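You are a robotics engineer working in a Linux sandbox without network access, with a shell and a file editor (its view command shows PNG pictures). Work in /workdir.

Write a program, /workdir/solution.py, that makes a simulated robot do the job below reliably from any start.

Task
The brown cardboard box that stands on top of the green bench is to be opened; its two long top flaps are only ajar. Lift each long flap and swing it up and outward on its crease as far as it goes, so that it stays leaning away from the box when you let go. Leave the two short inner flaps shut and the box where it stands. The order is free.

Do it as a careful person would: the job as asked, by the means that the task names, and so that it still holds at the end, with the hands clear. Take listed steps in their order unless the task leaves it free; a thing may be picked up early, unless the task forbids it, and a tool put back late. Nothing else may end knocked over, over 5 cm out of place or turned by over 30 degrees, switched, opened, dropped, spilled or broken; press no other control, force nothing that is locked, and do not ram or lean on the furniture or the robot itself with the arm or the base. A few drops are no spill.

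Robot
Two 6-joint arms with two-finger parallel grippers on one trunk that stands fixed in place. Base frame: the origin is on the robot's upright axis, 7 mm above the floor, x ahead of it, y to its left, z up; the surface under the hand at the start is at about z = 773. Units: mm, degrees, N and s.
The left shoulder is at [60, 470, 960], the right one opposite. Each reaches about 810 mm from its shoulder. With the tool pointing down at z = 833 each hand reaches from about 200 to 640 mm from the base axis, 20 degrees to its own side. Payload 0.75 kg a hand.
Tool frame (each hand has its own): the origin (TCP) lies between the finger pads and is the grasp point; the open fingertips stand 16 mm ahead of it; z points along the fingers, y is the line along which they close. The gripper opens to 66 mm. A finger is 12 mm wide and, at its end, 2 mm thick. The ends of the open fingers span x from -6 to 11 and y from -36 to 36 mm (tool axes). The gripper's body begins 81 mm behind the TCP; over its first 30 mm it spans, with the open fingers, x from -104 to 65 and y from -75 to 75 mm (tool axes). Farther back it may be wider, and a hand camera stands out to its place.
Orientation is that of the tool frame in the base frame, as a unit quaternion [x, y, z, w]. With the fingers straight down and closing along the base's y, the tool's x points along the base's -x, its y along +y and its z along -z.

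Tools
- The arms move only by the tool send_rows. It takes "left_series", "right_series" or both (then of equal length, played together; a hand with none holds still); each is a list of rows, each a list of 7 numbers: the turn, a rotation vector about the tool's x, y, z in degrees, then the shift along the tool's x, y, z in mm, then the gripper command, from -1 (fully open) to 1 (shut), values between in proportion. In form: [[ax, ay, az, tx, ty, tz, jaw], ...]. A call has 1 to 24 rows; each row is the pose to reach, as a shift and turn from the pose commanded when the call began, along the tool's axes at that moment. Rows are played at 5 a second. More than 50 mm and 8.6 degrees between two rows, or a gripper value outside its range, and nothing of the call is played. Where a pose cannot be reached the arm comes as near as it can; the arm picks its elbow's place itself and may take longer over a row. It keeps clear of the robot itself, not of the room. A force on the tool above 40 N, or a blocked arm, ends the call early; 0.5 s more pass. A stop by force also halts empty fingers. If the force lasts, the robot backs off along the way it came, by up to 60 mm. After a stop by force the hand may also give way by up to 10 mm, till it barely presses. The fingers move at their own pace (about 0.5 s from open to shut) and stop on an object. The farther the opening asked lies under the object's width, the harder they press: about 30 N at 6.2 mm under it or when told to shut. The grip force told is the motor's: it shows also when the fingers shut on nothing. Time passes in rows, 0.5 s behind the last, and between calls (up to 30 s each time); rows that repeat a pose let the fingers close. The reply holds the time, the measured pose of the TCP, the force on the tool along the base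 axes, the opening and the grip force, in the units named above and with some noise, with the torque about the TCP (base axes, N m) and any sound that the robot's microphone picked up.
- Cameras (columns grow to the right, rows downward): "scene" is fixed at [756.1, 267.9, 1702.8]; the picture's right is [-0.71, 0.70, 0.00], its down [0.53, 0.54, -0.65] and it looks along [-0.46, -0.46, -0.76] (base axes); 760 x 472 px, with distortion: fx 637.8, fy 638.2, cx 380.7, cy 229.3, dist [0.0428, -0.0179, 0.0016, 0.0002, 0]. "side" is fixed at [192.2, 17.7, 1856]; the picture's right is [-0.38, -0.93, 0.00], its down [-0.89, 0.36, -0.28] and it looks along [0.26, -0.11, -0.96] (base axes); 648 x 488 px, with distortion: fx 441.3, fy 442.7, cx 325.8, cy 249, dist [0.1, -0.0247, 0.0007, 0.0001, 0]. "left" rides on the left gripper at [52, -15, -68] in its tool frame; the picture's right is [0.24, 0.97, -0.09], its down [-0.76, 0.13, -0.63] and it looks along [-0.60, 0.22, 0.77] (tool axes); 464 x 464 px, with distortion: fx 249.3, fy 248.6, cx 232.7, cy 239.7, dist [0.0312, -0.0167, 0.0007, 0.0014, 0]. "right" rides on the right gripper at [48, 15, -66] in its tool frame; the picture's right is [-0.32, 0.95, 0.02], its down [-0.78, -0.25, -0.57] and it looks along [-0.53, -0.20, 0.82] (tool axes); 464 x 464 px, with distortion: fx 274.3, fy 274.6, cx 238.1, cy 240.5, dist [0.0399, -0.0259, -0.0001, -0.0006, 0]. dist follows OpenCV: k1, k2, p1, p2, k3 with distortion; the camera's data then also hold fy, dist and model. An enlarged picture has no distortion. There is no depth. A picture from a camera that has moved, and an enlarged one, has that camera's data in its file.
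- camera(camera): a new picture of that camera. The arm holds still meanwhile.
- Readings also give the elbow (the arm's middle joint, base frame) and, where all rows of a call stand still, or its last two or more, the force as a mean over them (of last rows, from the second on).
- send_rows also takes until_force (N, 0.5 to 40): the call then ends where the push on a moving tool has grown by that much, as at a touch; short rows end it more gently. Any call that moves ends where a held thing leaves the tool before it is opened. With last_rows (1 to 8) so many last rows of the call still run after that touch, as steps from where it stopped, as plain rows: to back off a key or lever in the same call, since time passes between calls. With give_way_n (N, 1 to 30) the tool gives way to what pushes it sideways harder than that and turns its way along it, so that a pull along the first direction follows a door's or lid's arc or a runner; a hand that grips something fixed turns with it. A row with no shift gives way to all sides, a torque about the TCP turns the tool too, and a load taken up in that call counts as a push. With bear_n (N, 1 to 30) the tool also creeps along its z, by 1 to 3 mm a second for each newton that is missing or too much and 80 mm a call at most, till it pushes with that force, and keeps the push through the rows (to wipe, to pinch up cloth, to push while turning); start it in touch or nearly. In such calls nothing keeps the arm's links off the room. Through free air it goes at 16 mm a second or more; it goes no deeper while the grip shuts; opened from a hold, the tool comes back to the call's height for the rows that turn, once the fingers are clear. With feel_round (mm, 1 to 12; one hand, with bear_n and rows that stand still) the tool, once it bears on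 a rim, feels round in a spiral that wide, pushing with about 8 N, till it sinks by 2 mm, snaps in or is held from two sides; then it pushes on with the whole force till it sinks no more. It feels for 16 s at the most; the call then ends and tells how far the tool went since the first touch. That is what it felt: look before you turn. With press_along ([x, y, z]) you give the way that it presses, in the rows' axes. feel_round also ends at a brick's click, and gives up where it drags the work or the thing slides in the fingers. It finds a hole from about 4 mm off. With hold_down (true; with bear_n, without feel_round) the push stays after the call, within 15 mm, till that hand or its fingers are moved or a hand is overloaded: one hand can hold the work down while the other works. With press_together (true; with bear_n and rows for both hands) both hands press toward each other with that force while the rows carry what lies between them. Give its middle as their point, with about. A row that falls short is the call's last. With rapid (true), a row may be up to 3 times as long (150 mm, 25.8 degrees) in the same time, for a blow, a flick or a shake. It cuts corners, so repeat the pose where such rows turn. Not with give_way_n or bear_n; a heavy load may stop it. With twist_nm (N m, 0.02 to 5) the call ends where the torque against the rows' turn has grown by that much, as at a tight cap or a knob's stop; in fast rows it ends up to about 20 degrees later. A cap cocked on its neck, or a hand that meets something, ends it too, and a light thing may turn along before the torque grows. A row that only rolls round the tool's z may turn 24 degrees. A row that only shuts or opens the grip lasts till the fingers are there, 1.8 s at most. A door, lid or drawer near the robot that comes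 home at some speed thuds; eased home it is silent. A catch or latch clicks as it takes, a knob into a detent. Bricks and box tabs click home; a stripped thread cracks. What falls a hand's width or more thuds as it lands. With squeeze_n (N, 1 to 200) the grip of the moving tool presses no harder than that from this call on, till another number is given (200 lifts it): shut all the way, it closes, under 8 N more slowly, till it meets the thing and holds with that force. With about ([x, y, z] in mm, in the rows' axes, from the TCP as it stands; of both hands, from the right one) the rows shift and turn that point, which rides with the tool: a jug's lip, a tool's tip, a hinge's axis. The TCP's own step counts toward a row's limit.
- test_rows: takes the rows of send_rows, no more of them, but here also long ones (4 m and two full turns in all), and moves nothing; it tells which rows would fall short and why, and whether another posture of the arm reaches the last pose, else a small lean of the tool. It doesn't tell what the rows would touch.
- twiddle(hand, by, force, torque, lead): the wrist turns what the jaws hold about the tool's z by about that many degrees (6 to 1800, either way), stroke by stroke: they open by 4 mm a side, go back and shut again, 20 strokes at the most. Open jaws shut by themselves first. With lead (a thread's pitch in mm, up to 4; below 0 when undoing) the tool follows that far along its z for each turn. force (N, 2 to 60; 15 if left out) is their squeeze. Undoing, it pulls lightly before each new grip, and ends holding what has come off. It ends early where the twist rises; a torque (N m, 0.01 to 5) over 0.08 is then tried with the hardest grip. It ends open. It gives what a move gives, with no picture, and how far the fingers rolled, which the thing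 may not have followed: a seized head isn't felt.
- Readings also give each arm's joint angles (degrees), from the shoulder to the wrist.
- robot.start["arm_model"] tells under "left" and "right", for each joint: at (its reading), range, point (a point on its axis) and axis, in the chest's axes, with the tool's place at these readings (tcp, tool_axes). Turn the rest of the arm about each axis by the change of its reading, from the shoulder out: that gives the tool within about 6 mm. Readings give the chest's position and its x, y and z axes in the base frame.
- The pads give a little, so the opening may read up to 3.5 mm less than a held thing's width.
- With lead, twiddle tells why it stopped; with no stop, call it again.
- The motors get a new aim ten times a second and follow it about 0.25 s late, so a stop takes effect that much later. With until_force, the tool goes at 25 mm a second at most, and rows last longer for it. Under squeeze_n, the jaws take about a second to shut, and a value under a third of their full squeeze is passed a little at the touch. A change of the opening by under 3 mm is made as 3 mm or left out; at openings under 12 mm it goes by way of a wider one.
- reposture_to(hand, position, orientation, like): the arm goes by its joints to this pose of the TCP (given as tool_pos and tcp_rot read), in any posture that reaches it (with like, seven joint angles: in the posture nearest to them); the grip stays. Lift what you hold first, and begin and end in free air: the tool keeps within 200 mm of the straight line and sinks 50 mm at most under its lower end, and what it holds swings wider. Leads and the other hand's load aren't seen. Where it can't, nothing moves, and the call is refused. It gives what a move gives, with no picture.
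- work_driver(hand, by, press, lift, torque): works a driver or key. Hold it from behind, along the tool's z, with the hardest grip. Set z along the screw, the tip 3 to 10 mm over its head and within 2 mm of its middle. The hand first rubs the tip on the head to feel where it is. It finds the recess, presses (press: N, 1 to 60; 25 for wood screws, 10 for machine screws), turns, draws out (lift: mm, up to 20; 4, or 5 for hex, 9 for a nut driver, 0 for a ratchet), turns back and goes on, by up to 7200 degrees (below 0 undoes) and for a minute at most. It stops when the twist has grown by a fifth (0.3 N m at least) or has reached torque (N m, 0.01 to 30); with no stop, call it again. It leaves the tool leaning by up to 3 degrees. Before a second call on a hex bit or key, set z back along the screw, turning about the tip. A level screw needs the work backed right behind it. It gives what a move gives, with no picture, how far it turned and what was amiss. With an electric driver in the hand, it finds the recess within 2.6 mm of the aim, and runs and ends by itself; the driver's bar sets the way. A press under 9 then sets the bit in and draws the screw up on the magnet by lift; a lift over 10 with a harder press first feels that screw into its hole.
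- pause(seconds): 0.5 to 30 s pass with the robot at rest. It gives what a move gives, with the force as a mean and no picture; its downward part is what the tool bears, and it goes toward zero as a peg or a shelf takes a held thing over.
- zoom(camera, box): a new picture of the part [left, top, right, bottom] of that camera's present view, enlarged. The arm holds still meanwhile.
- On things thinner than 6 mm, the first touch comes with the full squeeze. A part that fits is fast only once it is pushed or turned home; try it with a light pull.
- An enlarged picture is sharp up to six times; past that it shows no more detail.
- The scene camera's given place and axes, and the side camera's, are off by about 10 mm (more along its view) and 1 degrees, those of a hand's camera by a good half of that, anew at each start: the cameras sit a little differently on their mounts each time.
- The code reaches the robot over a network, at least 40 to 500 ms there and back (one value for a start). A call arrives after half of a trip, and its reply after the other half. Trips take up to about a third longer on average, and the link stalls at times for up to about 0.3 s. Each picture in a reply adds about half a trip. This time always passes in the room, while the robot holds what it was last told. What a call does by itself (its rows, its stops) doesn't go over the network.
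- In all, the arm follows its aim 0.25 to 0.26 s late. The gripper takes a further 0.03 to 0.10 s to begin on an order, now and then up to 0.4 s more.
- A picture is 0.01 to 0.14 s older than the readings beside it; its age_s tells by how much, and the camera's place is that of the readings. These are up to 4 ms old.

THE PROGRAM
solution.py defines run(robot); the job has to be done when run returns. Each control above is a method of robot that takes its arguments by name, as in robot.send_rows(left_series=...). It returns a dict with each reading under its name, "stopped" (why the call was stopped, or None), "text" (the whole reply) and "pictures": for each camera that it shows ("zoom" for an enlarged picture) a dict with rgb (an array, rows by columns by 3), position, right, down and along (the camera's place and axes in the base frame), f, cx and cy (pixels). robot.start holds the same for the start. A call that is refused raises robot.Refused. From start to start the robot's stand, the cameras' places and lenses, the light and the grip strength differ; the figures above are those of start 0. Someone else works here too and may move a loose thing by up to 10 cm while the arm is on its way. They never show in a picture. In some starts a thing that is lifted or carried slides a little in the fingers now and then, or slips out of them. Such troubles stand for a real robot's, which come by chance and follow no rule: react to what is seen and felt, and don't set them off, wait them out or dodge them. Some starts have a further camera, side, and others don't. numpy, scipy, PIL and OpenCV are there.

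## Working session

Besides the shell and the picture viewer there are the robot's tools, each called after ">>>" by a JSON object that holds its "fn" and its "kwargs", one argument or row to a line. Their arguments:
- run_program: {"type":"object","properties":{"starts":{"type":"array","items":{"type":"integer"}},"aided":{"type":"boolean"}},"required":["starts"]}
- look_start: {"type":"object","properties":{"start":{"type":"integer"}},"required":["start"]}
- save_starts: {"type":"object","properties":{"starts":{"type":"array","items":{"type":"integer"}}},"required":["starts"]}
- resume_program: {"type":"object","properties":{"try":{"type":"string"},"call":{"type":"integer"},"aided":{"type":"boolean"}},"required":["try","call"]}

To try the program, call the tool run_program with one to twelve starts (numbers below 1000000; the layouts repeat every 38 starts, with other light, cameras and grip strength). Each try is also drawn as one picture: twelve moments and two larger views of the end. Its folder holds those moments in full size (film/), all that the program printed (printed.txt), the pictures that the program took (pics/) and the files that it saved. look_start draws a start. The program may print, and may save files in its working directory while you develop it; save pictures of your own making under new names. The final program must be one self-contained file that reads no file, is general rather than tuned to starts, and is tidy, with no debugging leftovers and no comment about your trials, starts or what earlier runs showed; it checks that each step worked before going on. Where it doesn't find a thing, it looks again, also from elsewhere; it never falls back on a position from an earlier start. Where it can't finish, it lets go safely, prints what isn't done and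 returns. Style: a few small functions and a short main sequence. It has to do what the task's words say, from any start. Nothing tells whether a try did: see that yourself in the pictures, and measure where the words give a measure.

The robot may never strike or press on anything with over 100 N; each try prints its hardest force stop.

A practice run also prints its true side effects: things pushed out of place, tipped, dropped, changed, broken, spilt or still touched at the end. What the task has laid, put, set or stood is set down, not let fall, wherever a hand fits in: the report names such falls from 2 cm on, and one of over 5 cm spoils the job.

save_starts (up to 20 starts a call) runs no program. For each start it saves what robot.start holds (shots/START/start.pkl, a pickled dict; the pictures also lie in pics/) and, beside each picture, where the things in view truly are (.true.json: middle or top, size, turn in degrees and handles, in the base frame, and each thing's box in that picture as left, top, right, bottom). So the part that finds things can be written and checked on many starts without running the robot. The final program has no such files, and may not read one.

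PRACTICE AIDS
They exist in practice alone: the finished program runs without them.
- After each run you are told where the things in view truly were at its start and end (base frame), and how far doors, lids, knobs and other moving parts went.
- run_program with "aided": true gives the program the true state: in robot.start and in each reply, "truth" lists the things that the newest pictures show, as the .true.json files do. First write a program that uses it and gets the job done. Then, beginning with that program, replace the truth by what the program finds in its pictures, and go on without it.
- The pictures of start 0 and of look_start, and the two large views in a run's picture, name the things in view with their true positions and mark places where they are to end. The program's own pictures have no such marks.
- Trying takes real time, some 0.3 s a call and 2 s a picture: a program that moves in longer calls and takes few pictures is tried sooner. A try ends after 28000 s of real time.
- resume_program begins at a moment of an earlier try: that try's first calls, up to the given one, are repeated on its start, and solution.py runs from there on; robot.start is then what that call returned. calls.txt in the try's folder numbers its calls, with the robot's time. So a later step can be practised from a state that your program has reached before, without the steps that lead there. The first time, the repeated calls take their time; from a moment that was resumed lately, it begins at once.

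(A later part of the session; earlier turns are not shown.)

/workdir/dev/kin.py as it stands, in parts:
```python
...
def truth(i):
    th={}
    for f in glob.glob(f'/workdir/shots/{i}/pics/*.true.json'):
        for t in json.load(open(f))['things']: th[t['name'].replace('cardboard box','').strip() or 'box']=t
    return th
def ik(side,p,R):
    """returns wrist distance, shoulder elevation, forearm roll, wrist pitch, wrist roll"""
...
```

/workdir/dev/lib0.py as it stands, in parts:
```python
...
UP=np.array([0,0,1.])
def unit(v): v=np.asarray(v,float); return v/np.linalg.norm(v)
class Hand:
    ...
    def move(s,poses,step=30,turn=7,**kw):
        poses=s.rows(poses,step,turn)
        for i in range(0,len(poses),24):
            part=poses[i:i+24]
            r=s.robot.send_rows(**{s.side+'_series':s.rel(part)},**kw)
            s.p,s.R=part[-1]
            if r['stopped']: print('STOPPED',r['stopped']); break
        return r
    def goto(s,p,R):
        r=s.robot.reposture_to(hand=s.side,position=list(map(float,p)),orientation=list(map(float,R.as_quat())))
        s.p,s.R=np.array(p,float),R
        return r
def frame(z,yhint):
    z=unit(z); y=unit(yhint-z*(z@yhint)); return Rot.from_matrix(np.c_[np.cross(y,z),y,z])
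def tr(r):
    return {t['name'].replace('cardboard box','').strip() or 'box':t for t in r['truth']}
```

View /workdir/runs/005_start0/film.png

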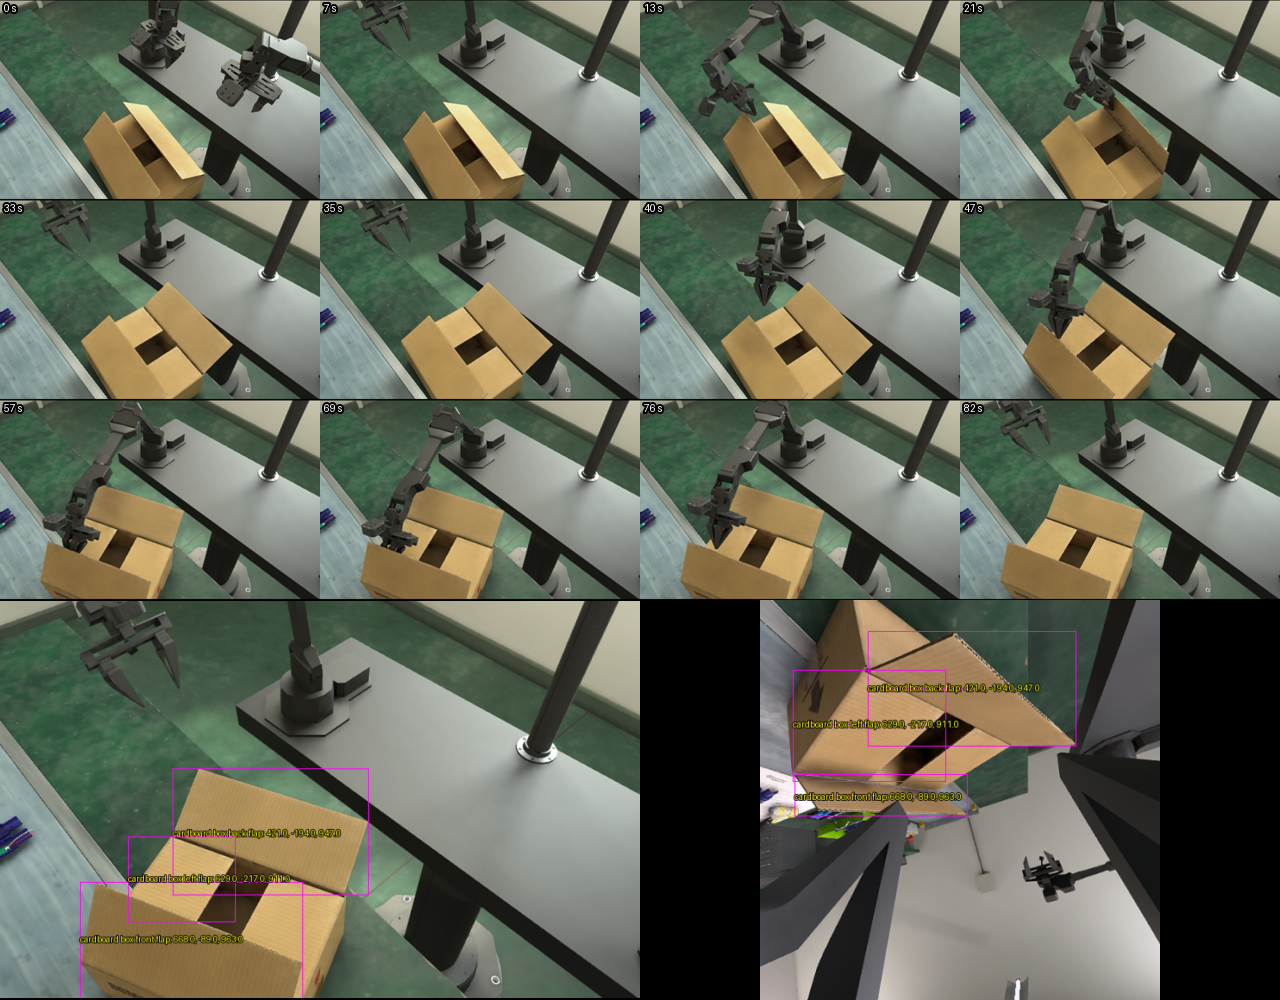

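```bash
cd /workdir; python3 -c "
import pickle,numpy as np
from PIL import Image
D=pickle.load(open(f'runs/005_start16/data.pkl','rb'))
for d in D[:3]:
  r=d['read']; print(d['tag'])
  for k in r:
    if k.startswith('left') and ('pos' in k or 'rot' in k or 'joint' in k): print(k,r[k])
ims=[]
for n,tags in ((25,(('back flap hover','left'),('back flap 44','left'),('back flap hover','scene'))),(0,(('back flap hover','left'),('back flap 44','left'),('back flap hover','scene')))):
  D={d['tag']:d for d in pickle.load(open(f'runs/005_start{n}/data.pkl','rb'))}
  ims.append(np.hstack([D[t]['pics'][c]['rgb'][:464] for t,c in tags]))
Image.fromarray(np.vstack(ims)).save('dev/a.png')
"
```

```text
ajar
left_tool_pos [439.7, 429.6, 1158.9]
left_tcp_rot [0.643, 0.651, -0.278, 0.292]
left_joint angles [-15.9, 6.4, 0.0, 75.4, 48.0, 105.9, -94.7]
back flap hover
left_tool_pos [492.3, 257.8, 1130.8]
left_tcp_rot [0.034, 0.954, -0.26, -0.142]
left_joint angles [13.2, 42.2, 0.0, 17.1, 41.0, 124.6, 31.9]
back flap 44
left_tool_pos [275.1, 265.3, 1045.9]
left_tcp_rot [0.033, 0.955, -0.255, -0.148]
left_joint angles [21.7, -11.0, 0.0, 111.6, 33.7, 87.2, 13.6]
```

View /workdir/dev/a.png

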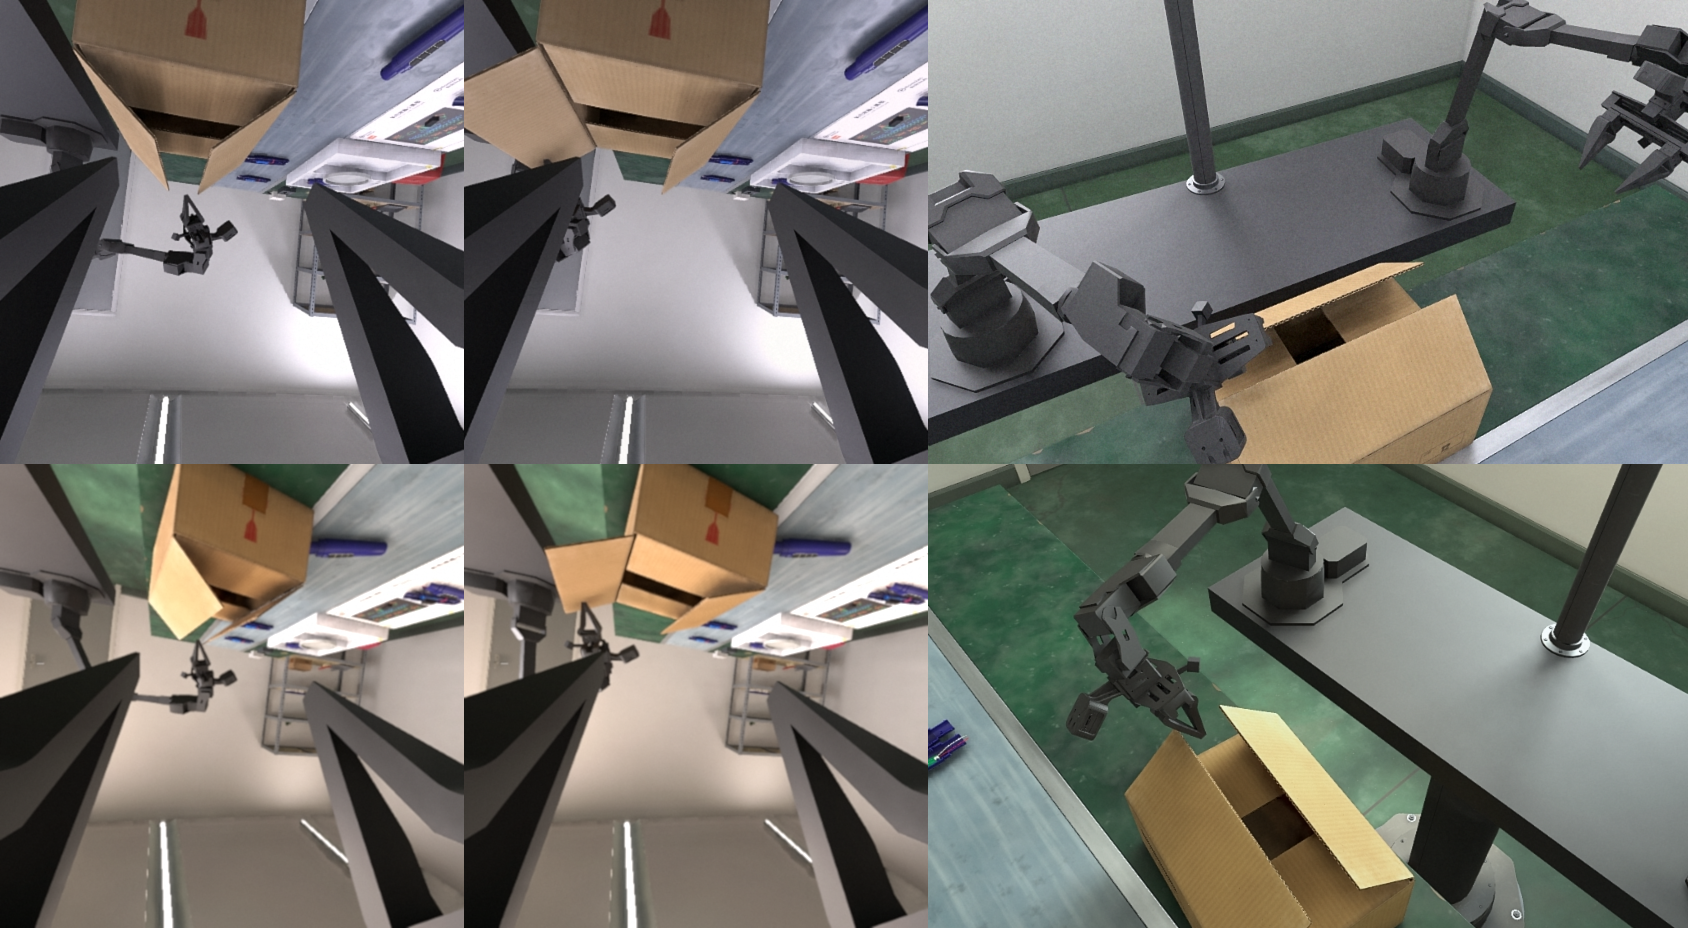

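```bash
cd /workdir; cat dev/lib0.py > solution.py; cat >> solution.py <<'E'
def log(tag,h,r):
    T=tr(r); m=np.array(r[h.side+'_tool_pos'])
    print(tag,'err',np.round(m-h.p,1),{k:v.get('now') if k!='box' else (v['centre'],v['yaw'],v['tilt']) for k,v in T.items() if k[:4] in('back','fron','box')}, [l for l in r['text'].split('\n') if not l.startswith(('left_','right_','chest','t:')) and 'allow' not in l])
def run(robot):
    T=tr(robot.start); c=np.array(T['box']['centre']); L,W,H=T['box']['size']
    R_,L_=Hand(robot,'right'),Hand(robot,'left')
    if abs(c[1]+50)<1:
        L_.goto([330,250,1200],frame([0,-1,-0.15],np.array([1.,0,0])))
        R_.jaw=1; D=[]
        for k,yh in enumerate(([0,1.,0],[1.,0,0])):
            r=R_.move([(np.array([330,-90,1130.]),frame([0,0,-1],np.array(yh)))]+[(np.array([330,-90,1130.]),frame([0,0,-1],np.array(yh)))]*4)
            r=robot.pause(seconds=.5)
            z=robot.zoom(camera='left',box=[110,0,350,240]); D.append((z['pictures']['zoom'],r['right_tool_pos'],r['right_tcp_rot']))
        pickle.dump(D,open('finger.pkl','wb'))
        r=R_.move([(np.array([600,-150,1150.]),frame([0,0,-1],np.array([0,1.,0])))]); log('too far',R_,r); print(r['text'])
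        r=R_.move([(R_.p,R_.R)]); log('again',R_,r)
        R_.goto([330,-200,1130],frame([0,0,-1],np.array([0,1.,0])))
    side='right' if c[1]<0 else 'left'; sg=1 if side=='left' else -1
    h,o=(R_,L_) if side=='right' else (L_,R_)
    o.goto([300,-470*sg,1157],Rot.from_quat([0,1,0,0]))
    h.jaw=1
    piv=np.array(T['back flap']['pivot']); out=piv-c; out[2]=0; out=unit(out); Lf=W/2-2
    d=lambda a:out*np.sin(np.radians(a))+UP*np.cos(np.radians(a))
    al=np.cross(UP,out); al*=-np.sign(al[1])*sg
    a=unit(0.25*out+0.93*al-0.25*UP); R=frame(a,np.array([sg,0,0.]))
    base=piv-al*(L/2-40)
    P=lambda th,r:base+r*d(th)-16*a
    p=P(-66,Lf-25)
    h.goto(p-al*110+UP*130,R)
    r=h.move([(p-al*100,R)]); log('outside',h,r)
    r=h.move([(p,R)],step=15); log('in',h,r); robot.camera(camera='scene')
    for th in (-55,-45,-35,-25):
        r=h.move([(P(th,Lf-25),R)],step=8); log(th,h,r)
    now=tr(r)['back flap']['now']
    for rad in (85,70,58,48,40,33):
        r=h.move([(P(now,rad)-out*25,R)],step=10)
        r=h.move([(P(now+3,rad),R)],step=5); log(f'r={rad}',h,r); now=tr(r)['back flap']['now']
    robot.camera(camera='scene')
    h.move([(h.p-out*30,R),(h.p-out*30-al*100,R)])
E
```

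```text
(no output)
```

>>> {"fn": "run_program", "kwargs": {
  "starts": [4,0,3,16],
  "aided": true
}}

```text
start 4: the program ran to its end; ended at 58 s after 33 calls; force stops 0; side effects: none; picture: runs/006_start4/film.png
truly, at the start (base frame, mm): cardboard box back flap middle [363.0, -54.0, 984.0], turned to -48.3 degrees (shut -90.0, open 60.0); cardboard box front flap middle [535.0, -45.0, 984.0], turned to -48.3 degrees (shut -90.0, open 60.0); cardboard box right flap middle [443.0, 60.0, 934.0], turned to -90.0 degrees (shut -90.0, open 60.0); cardboard box left flap middle [455.0, -160.0, 934.0], turned to -90.0 degrees (shut -90.0, open 60.0); cardboard box middle [449.0, -50.0, 859.0], turned 93.0 degrees
truly, at the end (base frame, mm): cardboard box back flap middle [314.0, -57.0, 1007.0], turned to -2.3 degrees (shut -90.0, open 60.0); cardboard box front flap middle [535.0, -45.0, 984.0], turned to -48.5 degrees (shut -90.0, open 60.0); cardboard box left flap middle [455.0, -160.0, 934.0], turned to -90.0 degrees (shut -90.0, open 60.0); cardboard box middle [449.0, -50.0, 859.0], turned 93.0 degrees; cardboard box right flap middle [443.0, 60.0, 934.0], turned to -90.0 degrees (shut -90.0, open 60.0)
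truly, parts that move: cardboard box back flap turns from -90 (shut) to 60 (open) degrees: -48.3 at the start, -48.3 to -2.3 on the way, -2.3 at the end; cardboard box front flap turns from -90 (shut) to 60 (open) degrees: -48.3 at the start, -48.5 to -48.3 on the way, -48.5 at the end; cardboard box right flap turns from -90 (shut) to 60 (open) degrees: -90 at the start, -90 to -90 on the way, -90 at the end; cardboard box left flap turns from -90 (shut) to 60 (open) degrees: -90 at the start, -90 to -90 on the way, -90 at the end
 as far as the arm can: row 2 (row 2: joint 5 at its end (1 is at the shoulder); short by 14.0 mm and 4.0 degrees)']
t: 14.3
left_tool_pos: [335.1, 248.8, 1190.2]
left_tcp_rot: [0.535, 0.543, -0.468, 0.447]
left_force: [14.0, -0.7, 3.4]
left_torque: [0.09, 0.09, -0.42]
left_width: 65.9
left_gripper_force: 0.0
left_joint angles: [5.0, -14.6, 0.0, 112.7, 81.2, 84.6, -95.6]
left_elbow: [42.1, 472.0, 1264.9]
right_tool_pos: [356.5, -96.3, 1134.0]
right_tcp_rot: [0.648, 0.762, 0.005, -0.002]
right_force: [-12.8, -16.1, -12.7]
right_torque: [0.21, -0.27, -0.1]
right_width: 0.0
right_gripper_force: 26.3
right_joint angles: [51.5, 36.7, 0.0, 19.1, 0.2, 123.7, 132.4]
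right_elbow: [201.1, -292.0, 1165.2]
right hand out of reach, approached as far as the arm can: row 2 (row 2: joint 5 at its end (1 is at the shoulder); short by 14.0 mm and 4.0 degrees)
right joints allow a turn about the tool's z of: [40.0, -300.0]
chest position: [-0.1, 0.2, 960.0]
chest axes: [[1.0, 0.0, 0.0], [0.0, 1.0, 0.0], [0.0, 0.0, 1.0]]
again err [-243.4   53.9  -16.2] {'back flap': -48.3, 'front flap': -48.3, 'box': ([449.0, -50.0, 859.0], 93.0, 0)} []
outside err [ 0.9 -3.2 -0.1] {'back flap': -48.3, 'front flap': -48.3, 'box': ([449.0, -50.0, 859.0], 93.0, 0)} []
in err [-2.9 -2.7 -5.1] {'back flap': -48.3, 'front flap': -48.3, 'box': ([449.0, -50.0, 859.0], 93.0, 0)} []
-55 err [  3.5  -0.2 -16.5] {'back flap': -48.3, 'front flap': -48.3, 'box': ([449.0, -50.0, 859.0], 93.0, 0)} []
-45 err [  3.  -1. -16.] {'back flap': -41.4, 'front flap': -48.3, 'box': ([449.0, -50.0, 859.0], 93.0, 0)} []
-35 err [  2.9  -1.  -15. ] {'back flap': -31.9, 'front flap': -48.4, 'box': ([449.0, -50.0, 859.0], 93.0, 0)} []
-25 err [  3.3  -1.1 -13.8] {'back flap': -22.8, 'front flap': -48.4, 'box': ([449.0, -50.0, 859.0], 93.0, 0)} []
r=85 err [  3.7  -1.1 -11.7] {'back flap': -17.9, 'front flap': -48.4, 'box': ([449.0, -50.0, 859.0], 93.0, 0)} []
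r=70 err [  3.7  -1.8 -12.5] {'back flap': -14.0, 'front flap': -48.4, 'box': ([449.0, -50.0, 859.0], 93.0, 0)} []
r=58 err [  2.   -1.4 -10.9] {'back flap': -9.6, 'front flap': -48.4, 'box': ([449.0, -50.0, 859.0], 93.0, 0)} []
r=48 err [  2.2  -2.2 -10.1] {'back flap': -6.7, 'front flap': -48.5, 'box': ([449.0, -50.0, 859.0], 93.0, 0)} []
r=40 err [  2.3  -1.9 -10.8] {'back flap': -4.5, 'front flap': -48.5, 'box': ([449.0, -50.0, 859.0], 93.0, 0)} []
r=33 err [  1.4  -1.5 -11.4] {'back flap': -2.4, 'front flap': -48.5, 'box': ([449.0, -50.0, 859.0], 93.0, 0)} []

start 0: the program ran to its end; ended at 36 s after 23 calls; force stops 0; side effects: none; picture: runs/006_start0/film.png
truly, at the start (base frame, mm): cardboard box back flap middle [424.0, -56.0, 957.0], turned to -48.2 degrees (shut -90.0, open 60.0); cardboard box front flap middle [582.0, -85.0, 957.0], turned to -48.2 degrees (shut -90.0, open 60.0); cardboard box left flap middle [484.0, -171.0, 911.0], turned to -90.0 degrees (shut -90.0, open 60.0); cardboard box right flap middle [521.0, 30.0, 911.0], turned to -90.0 degrees (shut -90.0, open 60.0); cardboard box middle [503.0, -71.0, 842.0], turned 80.0 degrees
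truly, at the end (base frame, mm): cardboard box back flap middle [305.0, -45.0, 947.0], turned to 59.5 degrees (shut -90.0, open 60.0); cardboard box front flap middle [564.0, -72.0, 955.0], turned to -50.5 degrees (shut -90.0, open 60.0); cardboard box left flap middle [475.0, -165.0, 911.0], turned to -90.0 degrees (shut -90.0, open 60.0); cardboard box middle [486.0, -64.0, 842.0], turned 84.0 degrees; cardboard box right flap middle [497.0, 38.0, 911.0], turned to -90.0 degrees (shut -90.0, open 60.0)
truly, parts that move: cardboard box back flap turns from -90 (shut) to 60 (open) degrees: -48.2 at the start, -48.2 to 60 on the way, 59.5 at the end; cardboard box front flap turns from -90 (shut) to 60 (open) degrees: -48.2 at the start, -50.5 to -48.2 on the way, -50.5 at the end; cardboard box left flap turns from -90 (shut) to 60 (open) degrees: -90 at the start, -90 to -90 on the way, -90 at the end; cardboard box right flap turns from -90 (shut) to 60 (open) degrees: -90 at the start, -90 to -90 on the way, -90 at the end; finished handle number eleven power button slides from 0 (shut) to 1 (open) mm: -0 at the start, -0 to -0 on the way, -0 at the end; finished handle number eleven mode button slides from 0 (shut) to 1 (open) mm: -0 at the start, -0 to -0 on the way, -0 at the end
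outside err [ 2.4  0.8 -0.3] {'back flap': -48.2, 'front flap': -48.2, 'box': ([503.0, -71.0, 842.0], 80.0, 0)} []
in err [-3.1 -1.7 -6.3] {'back flap': -48.2, 'front flap': -48.2, 'box': ([503.0, -71.0, 842.0], 80.0, 0)} []
-55 err [  1.8  -1.7 -18.6] {'back flap': -46.5, 'front flap': -48.2, 'box': ([503.0, -71.0, 842.0], 80.0, 0)} []
-45 err [  2.1  -2.2 -17.2] {'back flap': -34.2, 'front flap': -48.2, 'box': ([503.0, -70.0, 842.0], 80.0, 0)} []
-35 err [  2.5  -1.7 -16.6] {'back flap': -22.4, 'front flap': -48.2, 'box': ([503.0, -70.0, 842.0], 80.0, 0)} []
-25 err [  2.3  -1.6 -15. ] {'back flap': -10.9, 'front flap': -48.2, 'box': ([503.0, -70.0, 842.0], 80.0, 0)} []
r=85 err [  2.6  -0.8 -13.5] {'back flap': 14.9, 'front flap': -48.3, 'box': ([502.0, -70.0, 842.0], 80.0, 0)} []
r=70 err [  2.2  -0.1 -10.8] {'back flap': 60.0, 'front flap': -48.3, 'box': ([502.0, -70.0, 842.0], 79.0, 0)} []
r=58 err [ 2.2 -1.2 -8.3] {'back flap': 60.0, 'front flap': -48.4, 'box': ([464.0, -63.0, 888.0], 79.0, 24)} []
r=48 err [ 2.9 -0.9 -3.5] {'back flap': 60.0, 'front flap': -48.4, 'box': ([459.0, -62.0, 892.0], 79.0, 26)} []
r=40 err [3.5 0.1 2.4] {'back flap': 60.0, 'front flap': -48.5, 'box': ([464.0, -63.0, 888.0], 79.0, 24)} []
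r=33 err [ 5.  -1.   6.5] {'back flap': 60.0, 'front flap': -48.5, 'box': ([470.0, -64.0, 883.0], 79.0, 21)} []

start 3: the program ran to its end; ended at 35 s after 23 calls; force stops 0; side effects: none; picture: runs/006_start3/film.png
truly, at the start (base frame, mm): cardboard box back flap middle [405.0, 44.0, 968.0], turned to -48.1 degrees (shut -90.0, open 60.0); cardboard box front flap middle [555.0, 3.0, 968.0], turned to -48.1 degrees (shut -90.0, open 60.0); cardboard box left flap middle [454.0, -72.0, 923.0], turned to -90.0 degrees (shut -90.0, open 60.0); cardboard box right flap middle [506.0, 119.0, 923.0], turned to -90.0 degrees (shut -90.0, open 60.0); cardboard box middle [480.0, 24.0, 856.0], turned 75.0 degrees
truly, at the end (base frame, mm): cardboard box back flap middle [291.0, 67.0, 959.0], turned to 59.2 degrees (shut -90.0, open 60.0); cardboard box front flap middle [541.0, 26.0, 968.0], turned to -48.7 degrees (shut -90.0, open 60.0); cardboard box right flap middle [481.0, 136.0, 923.0], turned to -90.0 degrees (shut -90.0, open 60.0); cardboard box middle [465.0, 39.0, 856.0], turned 81.0 degrees; cardboard box left flap middle [449.0, -59.0, 923.0], turned to -90.0 degrees (shut -90.0, open 60.0); finished handle number eleven power button middle [743.0, 101.0, 826.0], slid to -0.0 (shut 0.0, open 1.0); finished handle number eleven mode button middle [758.0, 96.0, 825.0], slid to -0.0 (shut 0.0, open 1.0); finished handle number eleven middle [764.0, 95.0, 806.0], turned 73.0 degrees; finished handle number eleven plus button middle [770.0, 92.0, 823.0], slid to -0.0 (shut 0.0, open 1.0); finished handle number eleven minus button middle [783.0, 89.0, 822.0], slid to -0.0 (shut 0.0, open 1.0)
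truly, parts that move: cardboard box back flap turns from -90 (shut) to 60 (open) degrees: -48.1 at the start, -48.1 to 60 on the way, 59.2 at the end; cardboard box front flap turns from -90 (shut) to 60 (open) degrees: -48.1 at the start, -48.7 to -48.1 on the way, -48.7 at the end; cardboard box left flap turns from -90 (shut) to 60 (open) degrees: -90 at the start, -90 to -90 on the way, -90 at the end; cardboard box right flap turns from -90 (shut) to 60 (open) degrees: -90 at the start, -90 to -90 on the way, -90 at the end; finished handle number eleven power button slides from 0 (shut) to 1 (open) mm: -0 at the start, -0 to -0 on the way, -0 at the end; finished handle number eleven mode button slides from 0 (shut) to 1 (open) mm: -0 at the start, -0 to -0 on the way, -0 at the end; finished handle number eleven plus button slides from 0 (shut) to 1 (open) mm: -0 at the start, -0 to -0 on the way, -0 at the end; finished handle number eleven minus button slides from 0 (shut) to 1 (open) mm: -0 at the start, -0 to -0 on the way, -0 at the end
outside err [ 0.8  1.4 -3.2] {'back flap': -48.1, 'front flap': -48.1, 'box': ([480.0, 24.0, 856.0], 75.0, 0)} []
in err [  0.3   2.2 -24.8] {'back flap': -48.1, 'front flap': -48.1, 'box': ([480.0, 24.0, 856.0], 75.0, 0)} []
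-55 err [  1.2   1.4 -25.3] {'back flap': -48.1, 'front flap': -48.1, 'box': ([480.0, 24.0, 856.0], 75.0, 0)} []
-45 err [  2.7   1.  -25.1] {'back flap': -42.2, 'front flap': -48.1, 'box': ([480.0, 24.0, 856.0], 75.0, 0)} []
-35 err [  2.4   0.8 -22.3] {'back flap': -30.9, 'front flap': -48.1, 'box': ([480.0, 24.0, 856.0], 75.0, 0)} []
-25 err [  3.    0.6 -20.3] {'back flap': -20.7, 'front flap': -48.2, 'box': ([480.0, 24.0, 856.0], 75.0, 0)} []
r=85 err [  2.   -0.3 -18.1] {'back flap': -12.1, 'front flap': -48.2, 'box': ([480.0, 24.0, 856.0], 75.0, 0)} []
r=70 err [  2.2  -0.5 -16.9] {'back flap': -1.6, 'front flap': -48.2, 'box': ([480.0, 24.0, 856.0], 75.0, 0)} []
r=58 err [  1.7  -0.3 -16.9] {'back flap': 12.7, 'front flap': -48.2, 'box': ([478.0, 25.0, 856.0], 75.0, 0)} []
r=48 err [  0.6   0.  -14.4] {'back flap': 34.4, 'front flap': -48.2, 'box': ([476.0, 27.0, 856.0], 76.0, 0)} []
r=40 err [  1.   -0.5 -11.8] {'back flap': 60.0, 'front flap': -48.3, 'box': ([472.0, 28.0, 863.0], 76.0, 3)} []
r=33 err [ 2.1 -1.  -3.9] {'back flap': 59.8, 'front flap': -48.5, 'box': ([462.0, 35.0, 869.0], 79.0, 6)} []

start 16: the program ran to its end; ended at 33 s after 23 calls; force stops 0; side effects: none; picture: runs/006_start16/film.png
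truly, at the start (base frame, mm): cardboard box back flap middle [377.0, 91.0, 973.0], turned to -48.4 degrees (shut -90.0, open 60.0); cardboard box front flap middle [553.0, 72.0, 973.0], turned to -48.4 degrees (shut -90.0, open 60.0); cardboard box left flap middle [453.0, -30.0, 922.0], turned to -90.0 degrees (shut -90.0, open 60.0); cardboard box right flap middle [477.0, 193.0, 922.0], turned to -90.0 degrees (shut -90.0, open 60.0); cardboard box middle [465.0, 82.0, 846.0], turned 84.0 degrees
truly, at the end (base frame, mm): cardboard box back flap middle [248.0, 99.0, 963.0], turned to 59.2 degrees (shut -90.0, open 60.0); cardboard box front flap middle [535.0, 94.0, 972.0], turned to -49.5 degrees (shut -90.0, open 60.0); cardboard box right flap middle [449.0, 208.0, 922.0], turned to -90.0 degrees (shut -90.0, open 60.0); cardboard box middle [448.0, 96.0, 846.0], turned 89.0 degrees; cardboard box left flap middle [446.0, -17.0, 922.0], turned to -90.0 degrees (shut -90.0, open 60.0)
truly, parts that move: cardboard box back flap turns from -90 (shut) to 60 (open) degrees: -48.4 at the start, -48.4 to 60 on the way, 59.2 at the end; cardboard box front flap turns from -90 (shut) to 60 (open) degrees: -48.4 at the start, -49.5 to -48.4 on the way, -49.5 at the end; cardboard box left flap turns from -90 (shut) to 60 (open) degrees: -90 at the start, -90 to -90 on the way, -90 at the end; cardboard box right flap turns from -90 (shut) to 60 (open) degrees: -90 at the start, -90 to -90 on the way, -90 at the end; finished handle number eleven power button slides from 0 (shut) to 1 (open) mm: -0 at the start, -0 to -0 on the way, -0 at the end; finished handle number eleven mode button slides from 0 (shut) to 1 (open) mm: -0 at the start, -0 to -0 on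 the way, -0 at the end; finished handle number eleven plus button slides from 0 (shut) to 1 (open) mm: -0 at the start, -0 to -0 on the way, -0 at the end; finished handle number eleven minus button slides from 0 (shut) to 1 (open) mm: -0 at the start, -0 to -0 on the way, -0 at the end
outside err [-0.6  1.1  0.4] {'back flap': -48.4, 'front flap': -48.4, 'box': ([465.0, 82.0, 846.0], 84.0, 0)} []
in err [ -0.5   2.7 -13.9] {'back flap': -48.4, 'front flap': -48.4, 'box': ([465.0, 82.0, 846.0], 84.0, 0)} []
-55 err [  2.2   0.7 -18.5] {'back flap': -48.4, 'front flap': -48.4, 'box': ([465.0, 82.0, 846.0], 84.0, 0)} []
-45 err [  3.4   1.  -17.4] {'back flap': -39.7, 'front flap': -48.4, 'box': ([465.0, 82.0, 846.0], 84.0, 0)} []
-35 err [  4.3   0.9 -16.1] {'back flap': -29.6, 'front flap': -48.4, 'box': ([465.0, 82.0, 846.0], 84.0, 0)} []
-25 err [  4.2   0.5 -15.9] {'back flap': -19.7, 'front flap': -48.5, 'box': ([465.0, 82.0, 846.0], 84.0, 0)} []
r=85 err [  1.2   0.1 -12.6] {'back flap': -7.5, 'front flap': -48.5, 'box': ([465.0, 82.0, 846.0], 84.0, 0)} []
r=70 err [ 2.3  0.3 -9.2] {'back flap': 7.4, 'front flap': -48.5, 'box': ([465.0, 82.0, 846.0], 84.0, 0)} []
r=58 err [  2.7  -0.1 -10.2] {'back flap': 31.9, 'front flap': -48.5, 'box': ([465.0, 82.0, 846.0], 84.0, 0)} []
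r=48 err [ 2.3 -0.7 -6.7] {'back flap': 60.0, 'front flap': -48.6, 'box': ([462.0, 82.0, 850.0], 84.0, 2)} []
r=40 err [ 1.1 -0.4 -4.9] {'back flap': 60.0, 'front flap': -48.6, 'box': ([441.0, 84.0, 880.0], 84.0, 15)} []
r=33 err [ 3.4 -0.5 -2.3] {'back flap': 59.9, 'front flap': -48.9, 'box': ([445.0, 90.0, 862.0], 87.0, 7)} []
```

```bash
cd /workdir; cat > dev/finger.py <<'E'
import pickle,numpy as np,cv2
from scipy.spatial.transform import Rotation as Rot
from PIL import Image
D=pickle.load(open('runs/006_start4/finger.pkl','rb'))
ims=[]
for k,(p,pos,q) in enumerate(D):
    R=Rot.from_quat(q); im=cv2.resize(p['rgb'],None,fx=2,fy=2).copy()
    def pr(t):
        d=np.array(pos)+R.apply(t)-p['position']; z=d@p['along']
        return (int(2*(p['cx']+p['f']*(d@p['right'])/z)),int(2*(p['cy']+p['f']*(d@p['down'])/z)))
    for z in range(-160,21,20):
        for x in range(-100,101,20):
            cv2.circle(im,pr([x,0,z] if k==0 else [0,x,z]),2,(255,0,0) if x and z else (0,255,0),-1)
    ims.append(im[::-1,::-1])
Image.fromarray(np.hstack(ims)).save('dev/a.png')
E
python3 dev/finger.py
```

```text
(no output)
```

View /workdir/dev/a.png

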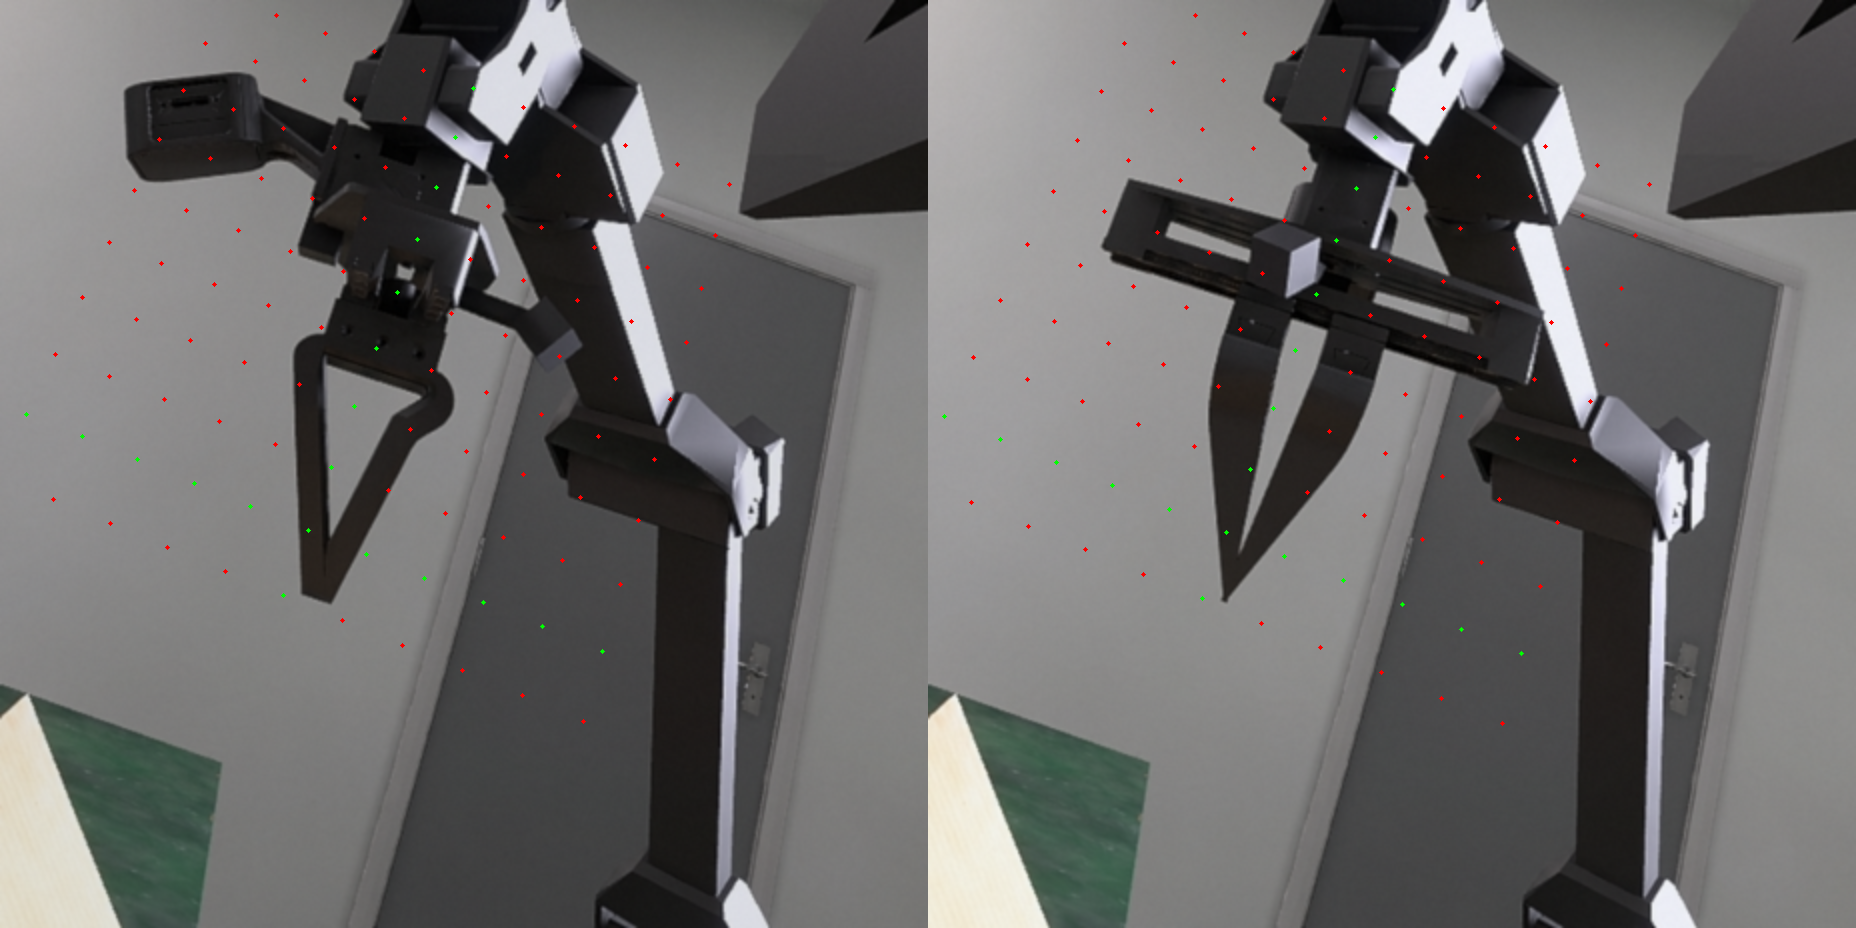

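View /workdir/runs/006_start16/film.png

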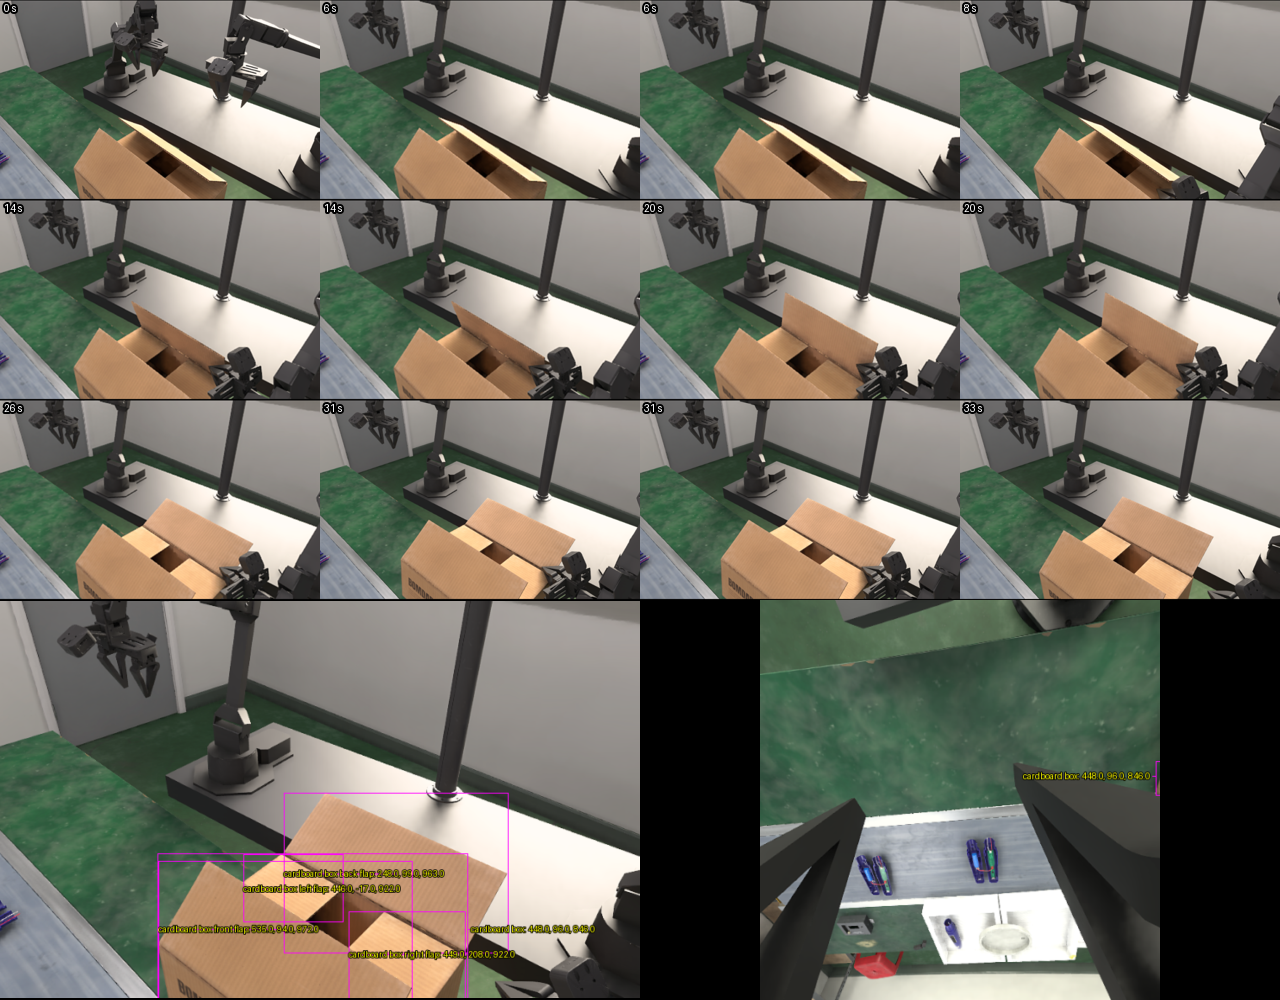

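```bash
cd /workdir; cat > dev/kin2.py <<'E'
import sys; sys.path.insert(0,'dev')
from kin import *
def path(T,name,sg,shift=np.zeros(3)):
    c=np.array(T['box']['centre']); L,W,H=T['box']['size']; piv=np.array(T[name]['pivot']); out=unit((piv-c)*[1,1,0]); piv=piv+shift
    al=np.cross(UP,out); al*=-np.sign(al[1])*sg
    d=lambda a:out*np.sin(np.radians(a))+UP*np.cos(np.radians(a))
    def pose(th,back=0,up=0):
        k=np.clip((th+40)/100,0,1); w=(1-k)*np.array([.25,.93,.25])+k*np.array([.65,.55,.5])
        a=unit(w[0]*out+w[1]*al-w[2]*UP)
        return piv-al*(L/2-42+back)+(W/2-30)*d(th)-16*a+UP*up, frame(a,np.cross(a,UP))
    return [pose(-68,170)]+[pose(t) for t in(-68,-40,-10,20,45,60,70)]+[pose(60,0,60),pose(60,100,100)]
for name in('back flap','front flap'):
  for shift in ([0,0,0],[0,100,0],[0,-100,0],[40,0,0],[-40,0,0]):
    res=[]
    for i in range(38):
        T=truth(i); best=[]
        for side,sg in(('left',1),('right',-1)):
            J=np.array([ik(side,*p) for p in path(T,name,sg,np.array(shift))]); best.append((J[7,0],side,J))
        D,side,J=min(best,key=lambda b:b[0]); J[:,2:]*=[1 if side=='right' else -1,1,1 if side=='right' else -1]; res.append(J)
        if J[:,0].max()>590 and not any(shift): print(name,i,side,np.round(J[:,0]))
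    res=np.concatenate(res); print(name,shift,np.round(np.nanmin(res,0)),np.round(np.nanmax(res,0)))
E
python3 dev/kin2.py
```

```text
back flap [0, 0, 0] [218.  40.  37.  43.  32.] [511.  99. 117. 127.  85.]
back flap [0, 100, 0] [221.  21.  23.  55.  26.] [583. 101. 105. 135.  78.]
back flap [0, -100, 0] [292.  22.  22.  69.  26.] [655.  98.  88. 144.  74.]
back flap [40, 0, 0] [256.  32.  38.  46.  35.] [549.  92. 112. 129.  83.]
back flap [-40, 0, 0] [179.  46.  36.  39.  30.] [473. 107. 124. 126.  88.]
front flap [0, 0, 0] [ 188.   33. -120.    5. -173.] [588.  84. 167.  90. 176.]
front flap [0, 100, 0] [ 182.   32. -148.    3. -174.] [590.  85. 146. 101. 176.]
front flap [0, -100, 0] [ 239.   34. -174.    6. -166.] [588.  76. 178.  97. 178.]
front flap [40, 0, 0] [ 225.   18.  -91.    2. -172.] [621.  78. 159.  90. 180.]
front flap [-40, 0, 0] [ 152.   42. -179.    1. -179.] [551.  90. 176.  90. 180.]
```

```bash
cd /workdir; cat > dev/kin2.py <<'E'
import sys; sys.path.insert(0,'dev')
from kin import *
def path(T,name,sg,shift=np.zeros(3)):
    c=np.array(T['box']['centre']); L,W,H=T['box']['size']; piv=np.array(T[name]['pivot']); out=unit((piv-c)*[1,1,0]); piv=piv+shift
    al=np.cross(UP,out); al*=-np.sign(al[1])*sg; S=np.array([60,470*sg,960.])
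    d=lambda a:out*np.sin(np.radians(a))+UP*np.cos(np.radians(a))
    def pose(th,back=0,up=0):
        tip=piv-al*(L/2-42+back)+(W/2-30)*d(th)+UP*up
        pitch=np.interp(th,[-30,50],[.27,.55])
        for o in np.arange(.15,1.6,.05):
            a=unit(unit(o*out+al)-pitch*UP)
            if np.linalg.norm(tip-216*a-S)<565 or out[0]<0: break
        return tip-16*a, frame(a,np.cross(a,UP))
    return [pose(-68,150)]+[pose(t) for t in(-68,-40,-10,20,45,60,70)]+[pose(60,0,60),pose(60,100,100)]
for name in('back flap','front flap'):
  for shift in ([0,0,0],[0,100,0],[0,-100,0],[40,0,0],[-40,0,0]):
    res=[]
    for i in range(38):
        T=truth(i); best=[]
        for side,sg in(('left',1),('right',-1)):
            P=path(T,name,sg,np.array(shift))
            J=np.array([ik(side,*p) for p in P])
            c=np.array(T['box']['centre']); L,W,H=T['box']['size']; piv=np.array(T[name]['pivot']); out=unit((piv-c)*[1,1,0]); al=np.cross(UP,out); al*=-np.sign(al[1])*sg
            key=np.linalg.norm(P[6][0]-[60,470*sg,960]) if name[0]=='f' else -al@unit(P[0][0]-200*al-[60,470*sg,960])
            best.append((key,side,J))
        D,side,J=min(best,key=lambda b:b[0]); J[:,2:]*=[1 if side=='right' else -1,1,1 if side=='right' else -1]; res.append(J)
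        if not any(shift): print(name,i,side,[(b[1],np.round(b[2][:,0].max()),np.round(b[2][:,3].min()),np.round(b[2][:,3].max())) for b in best]) if i<12 else 0
    res=np.concatenate(res); print(name,shift,np.round(np.nanmin(res,0)),np.round(np.nanmax(res,0)))
E
python3 dev/kin2.py | sed 's/np.float64//g'
```

```text
back flap 0 right [('left', (543.0), (63.0), (94.0)), ('right', (388.0), (46.0), (86.0))]
back flap 1 right [('left', (348.0), (49.0), (98.0)), ('right', (487.0), (53.0), (89.0))]
back flap 2 left [('left', (358.0), (3.0), (58.0)), ('right', (622.0), (nan), (nan))]
back flap 3 right [('left', (543.0), (77.0), (107.0)), ('right', (381.0), (25.0), (70.0))]
back flap 4 left [('left', (414.0), (37.0), (81.0)), ('right', (423.0), (64.0), (98.0))]
back flap 5 left [('left', (470.0), (52.0), (87.0)), ('right', (444.0), (56.0), (90.0))]
back flap 6 left [('left', (447.0), (37.0), (77.0)), ('right', (393.0), (67.0), (105.0))]
back flap 7 left [('left', (394.0), (44.0), (86.0)), ('right', (523.0), (64.0), (96.0))]
back flap 8 left [('left', (480.0), (54.0), (88.0)), ('right', (394.0), (50.0), (89.0))]
back flap 9 right [('left', (425.0), (53.0), (90.0)), ('right', (431.0), (50.0), (88.0))]
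back flap 10 right [('left', (484.0), (80.0), (110.0)), ('right', (451.0), (30.0), (71.0))]
back flap 11 right [('left', (486.0), (71.0), (102.0)), ('right', (405.0), (33.0), (77.0))]
back flap [0, 0, 0] [211.  37.   1.   3.   5.] [530. 124. 174.  95. 179.]
back flap [0, 100, 0] [203.  27.  32.  11.  22.] [566. 124. 152.  91. 143.]
back flap [0, -100, 0] [ 239.   16. -180.    1. -165.] [596. 120. 137.  92. 112.]
back flap [40, 0, 0] [244.  29.  38.   9.  27.] [566. 115. 149.  98. 138.]
back flap [-40, 0, 0] [ 175.   38. -171.    4. -138.] [508. 128. 154.  93. 118.]
front flap 0 right [('left', (650.0), (nan), (nan)), ('right', (562.0), (52.0), (74.0))]
front flap 1 left [('left', (565.0), (62.0), (82.0)), ('right', (632.0), (nan), (nan))]
front flap 2 left [('left', (484.0), (29.0), (51.0)), ('right', (657.0), (nan), (nan))]
front flap 3 right [('left', (610.0), (nan), (nan)), ('right', (560.0), (41.0), (61.0))]
front flap 4 right [('left', (565.0), (29.0), (69.0)), ('right', (565.0), (43.0), (85.0))]
front flap 5 right [('left', (589.0), (21.0), (74.0)), ('right', (565.0), (32.0), (77.0))]
front flap 6 right [('left', (588.0), (21.0), (64.0)), ('right', (562.0), (64.0), (87.0))]
front flap 7 left [('left', (564.0), (48.0), (73.0)), ('right', (640.0), (nan), (nan))]
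front flap 8 right [('left', (601.0), (24.0), (75.0)), ('right', (564.0), (53.0), (77.0))]
front flap 9 left [('left', (564.0), (33.0), (78.0)), ('right', (565.0), (28.0), (75.0))]
front flap 10 left [('left', (565.0), (41.0), (94.0)), ('right', (601.0), (27.0), (59.0))]
front flap 11 right [('left', (581.0), (26.0), (88.0)), ('right', (565.0), (38.0), (65.0))]
front flap [0, 0, 0] [215.  30.  34.  29.  20.] [568.  80. 150.  94. 141.]
front flap [0, 100, 0] [ 208.   29.   -7.   21. -178.] [593.  81. 131. 105. 163.]
front flap [0, -100, 0] [ 263.   30.  -17.   17. -160.] [570.  73. 166. 101. 134.]
front flap [40, 0, 0] [ 253.   25.  -13.   20. -175.] [605.  75. 142.  95. 169.]
front flap [-40, 0, 0] [178.  31.  54.  28.  14.] [565.  86. 158.  93. 113.]
```

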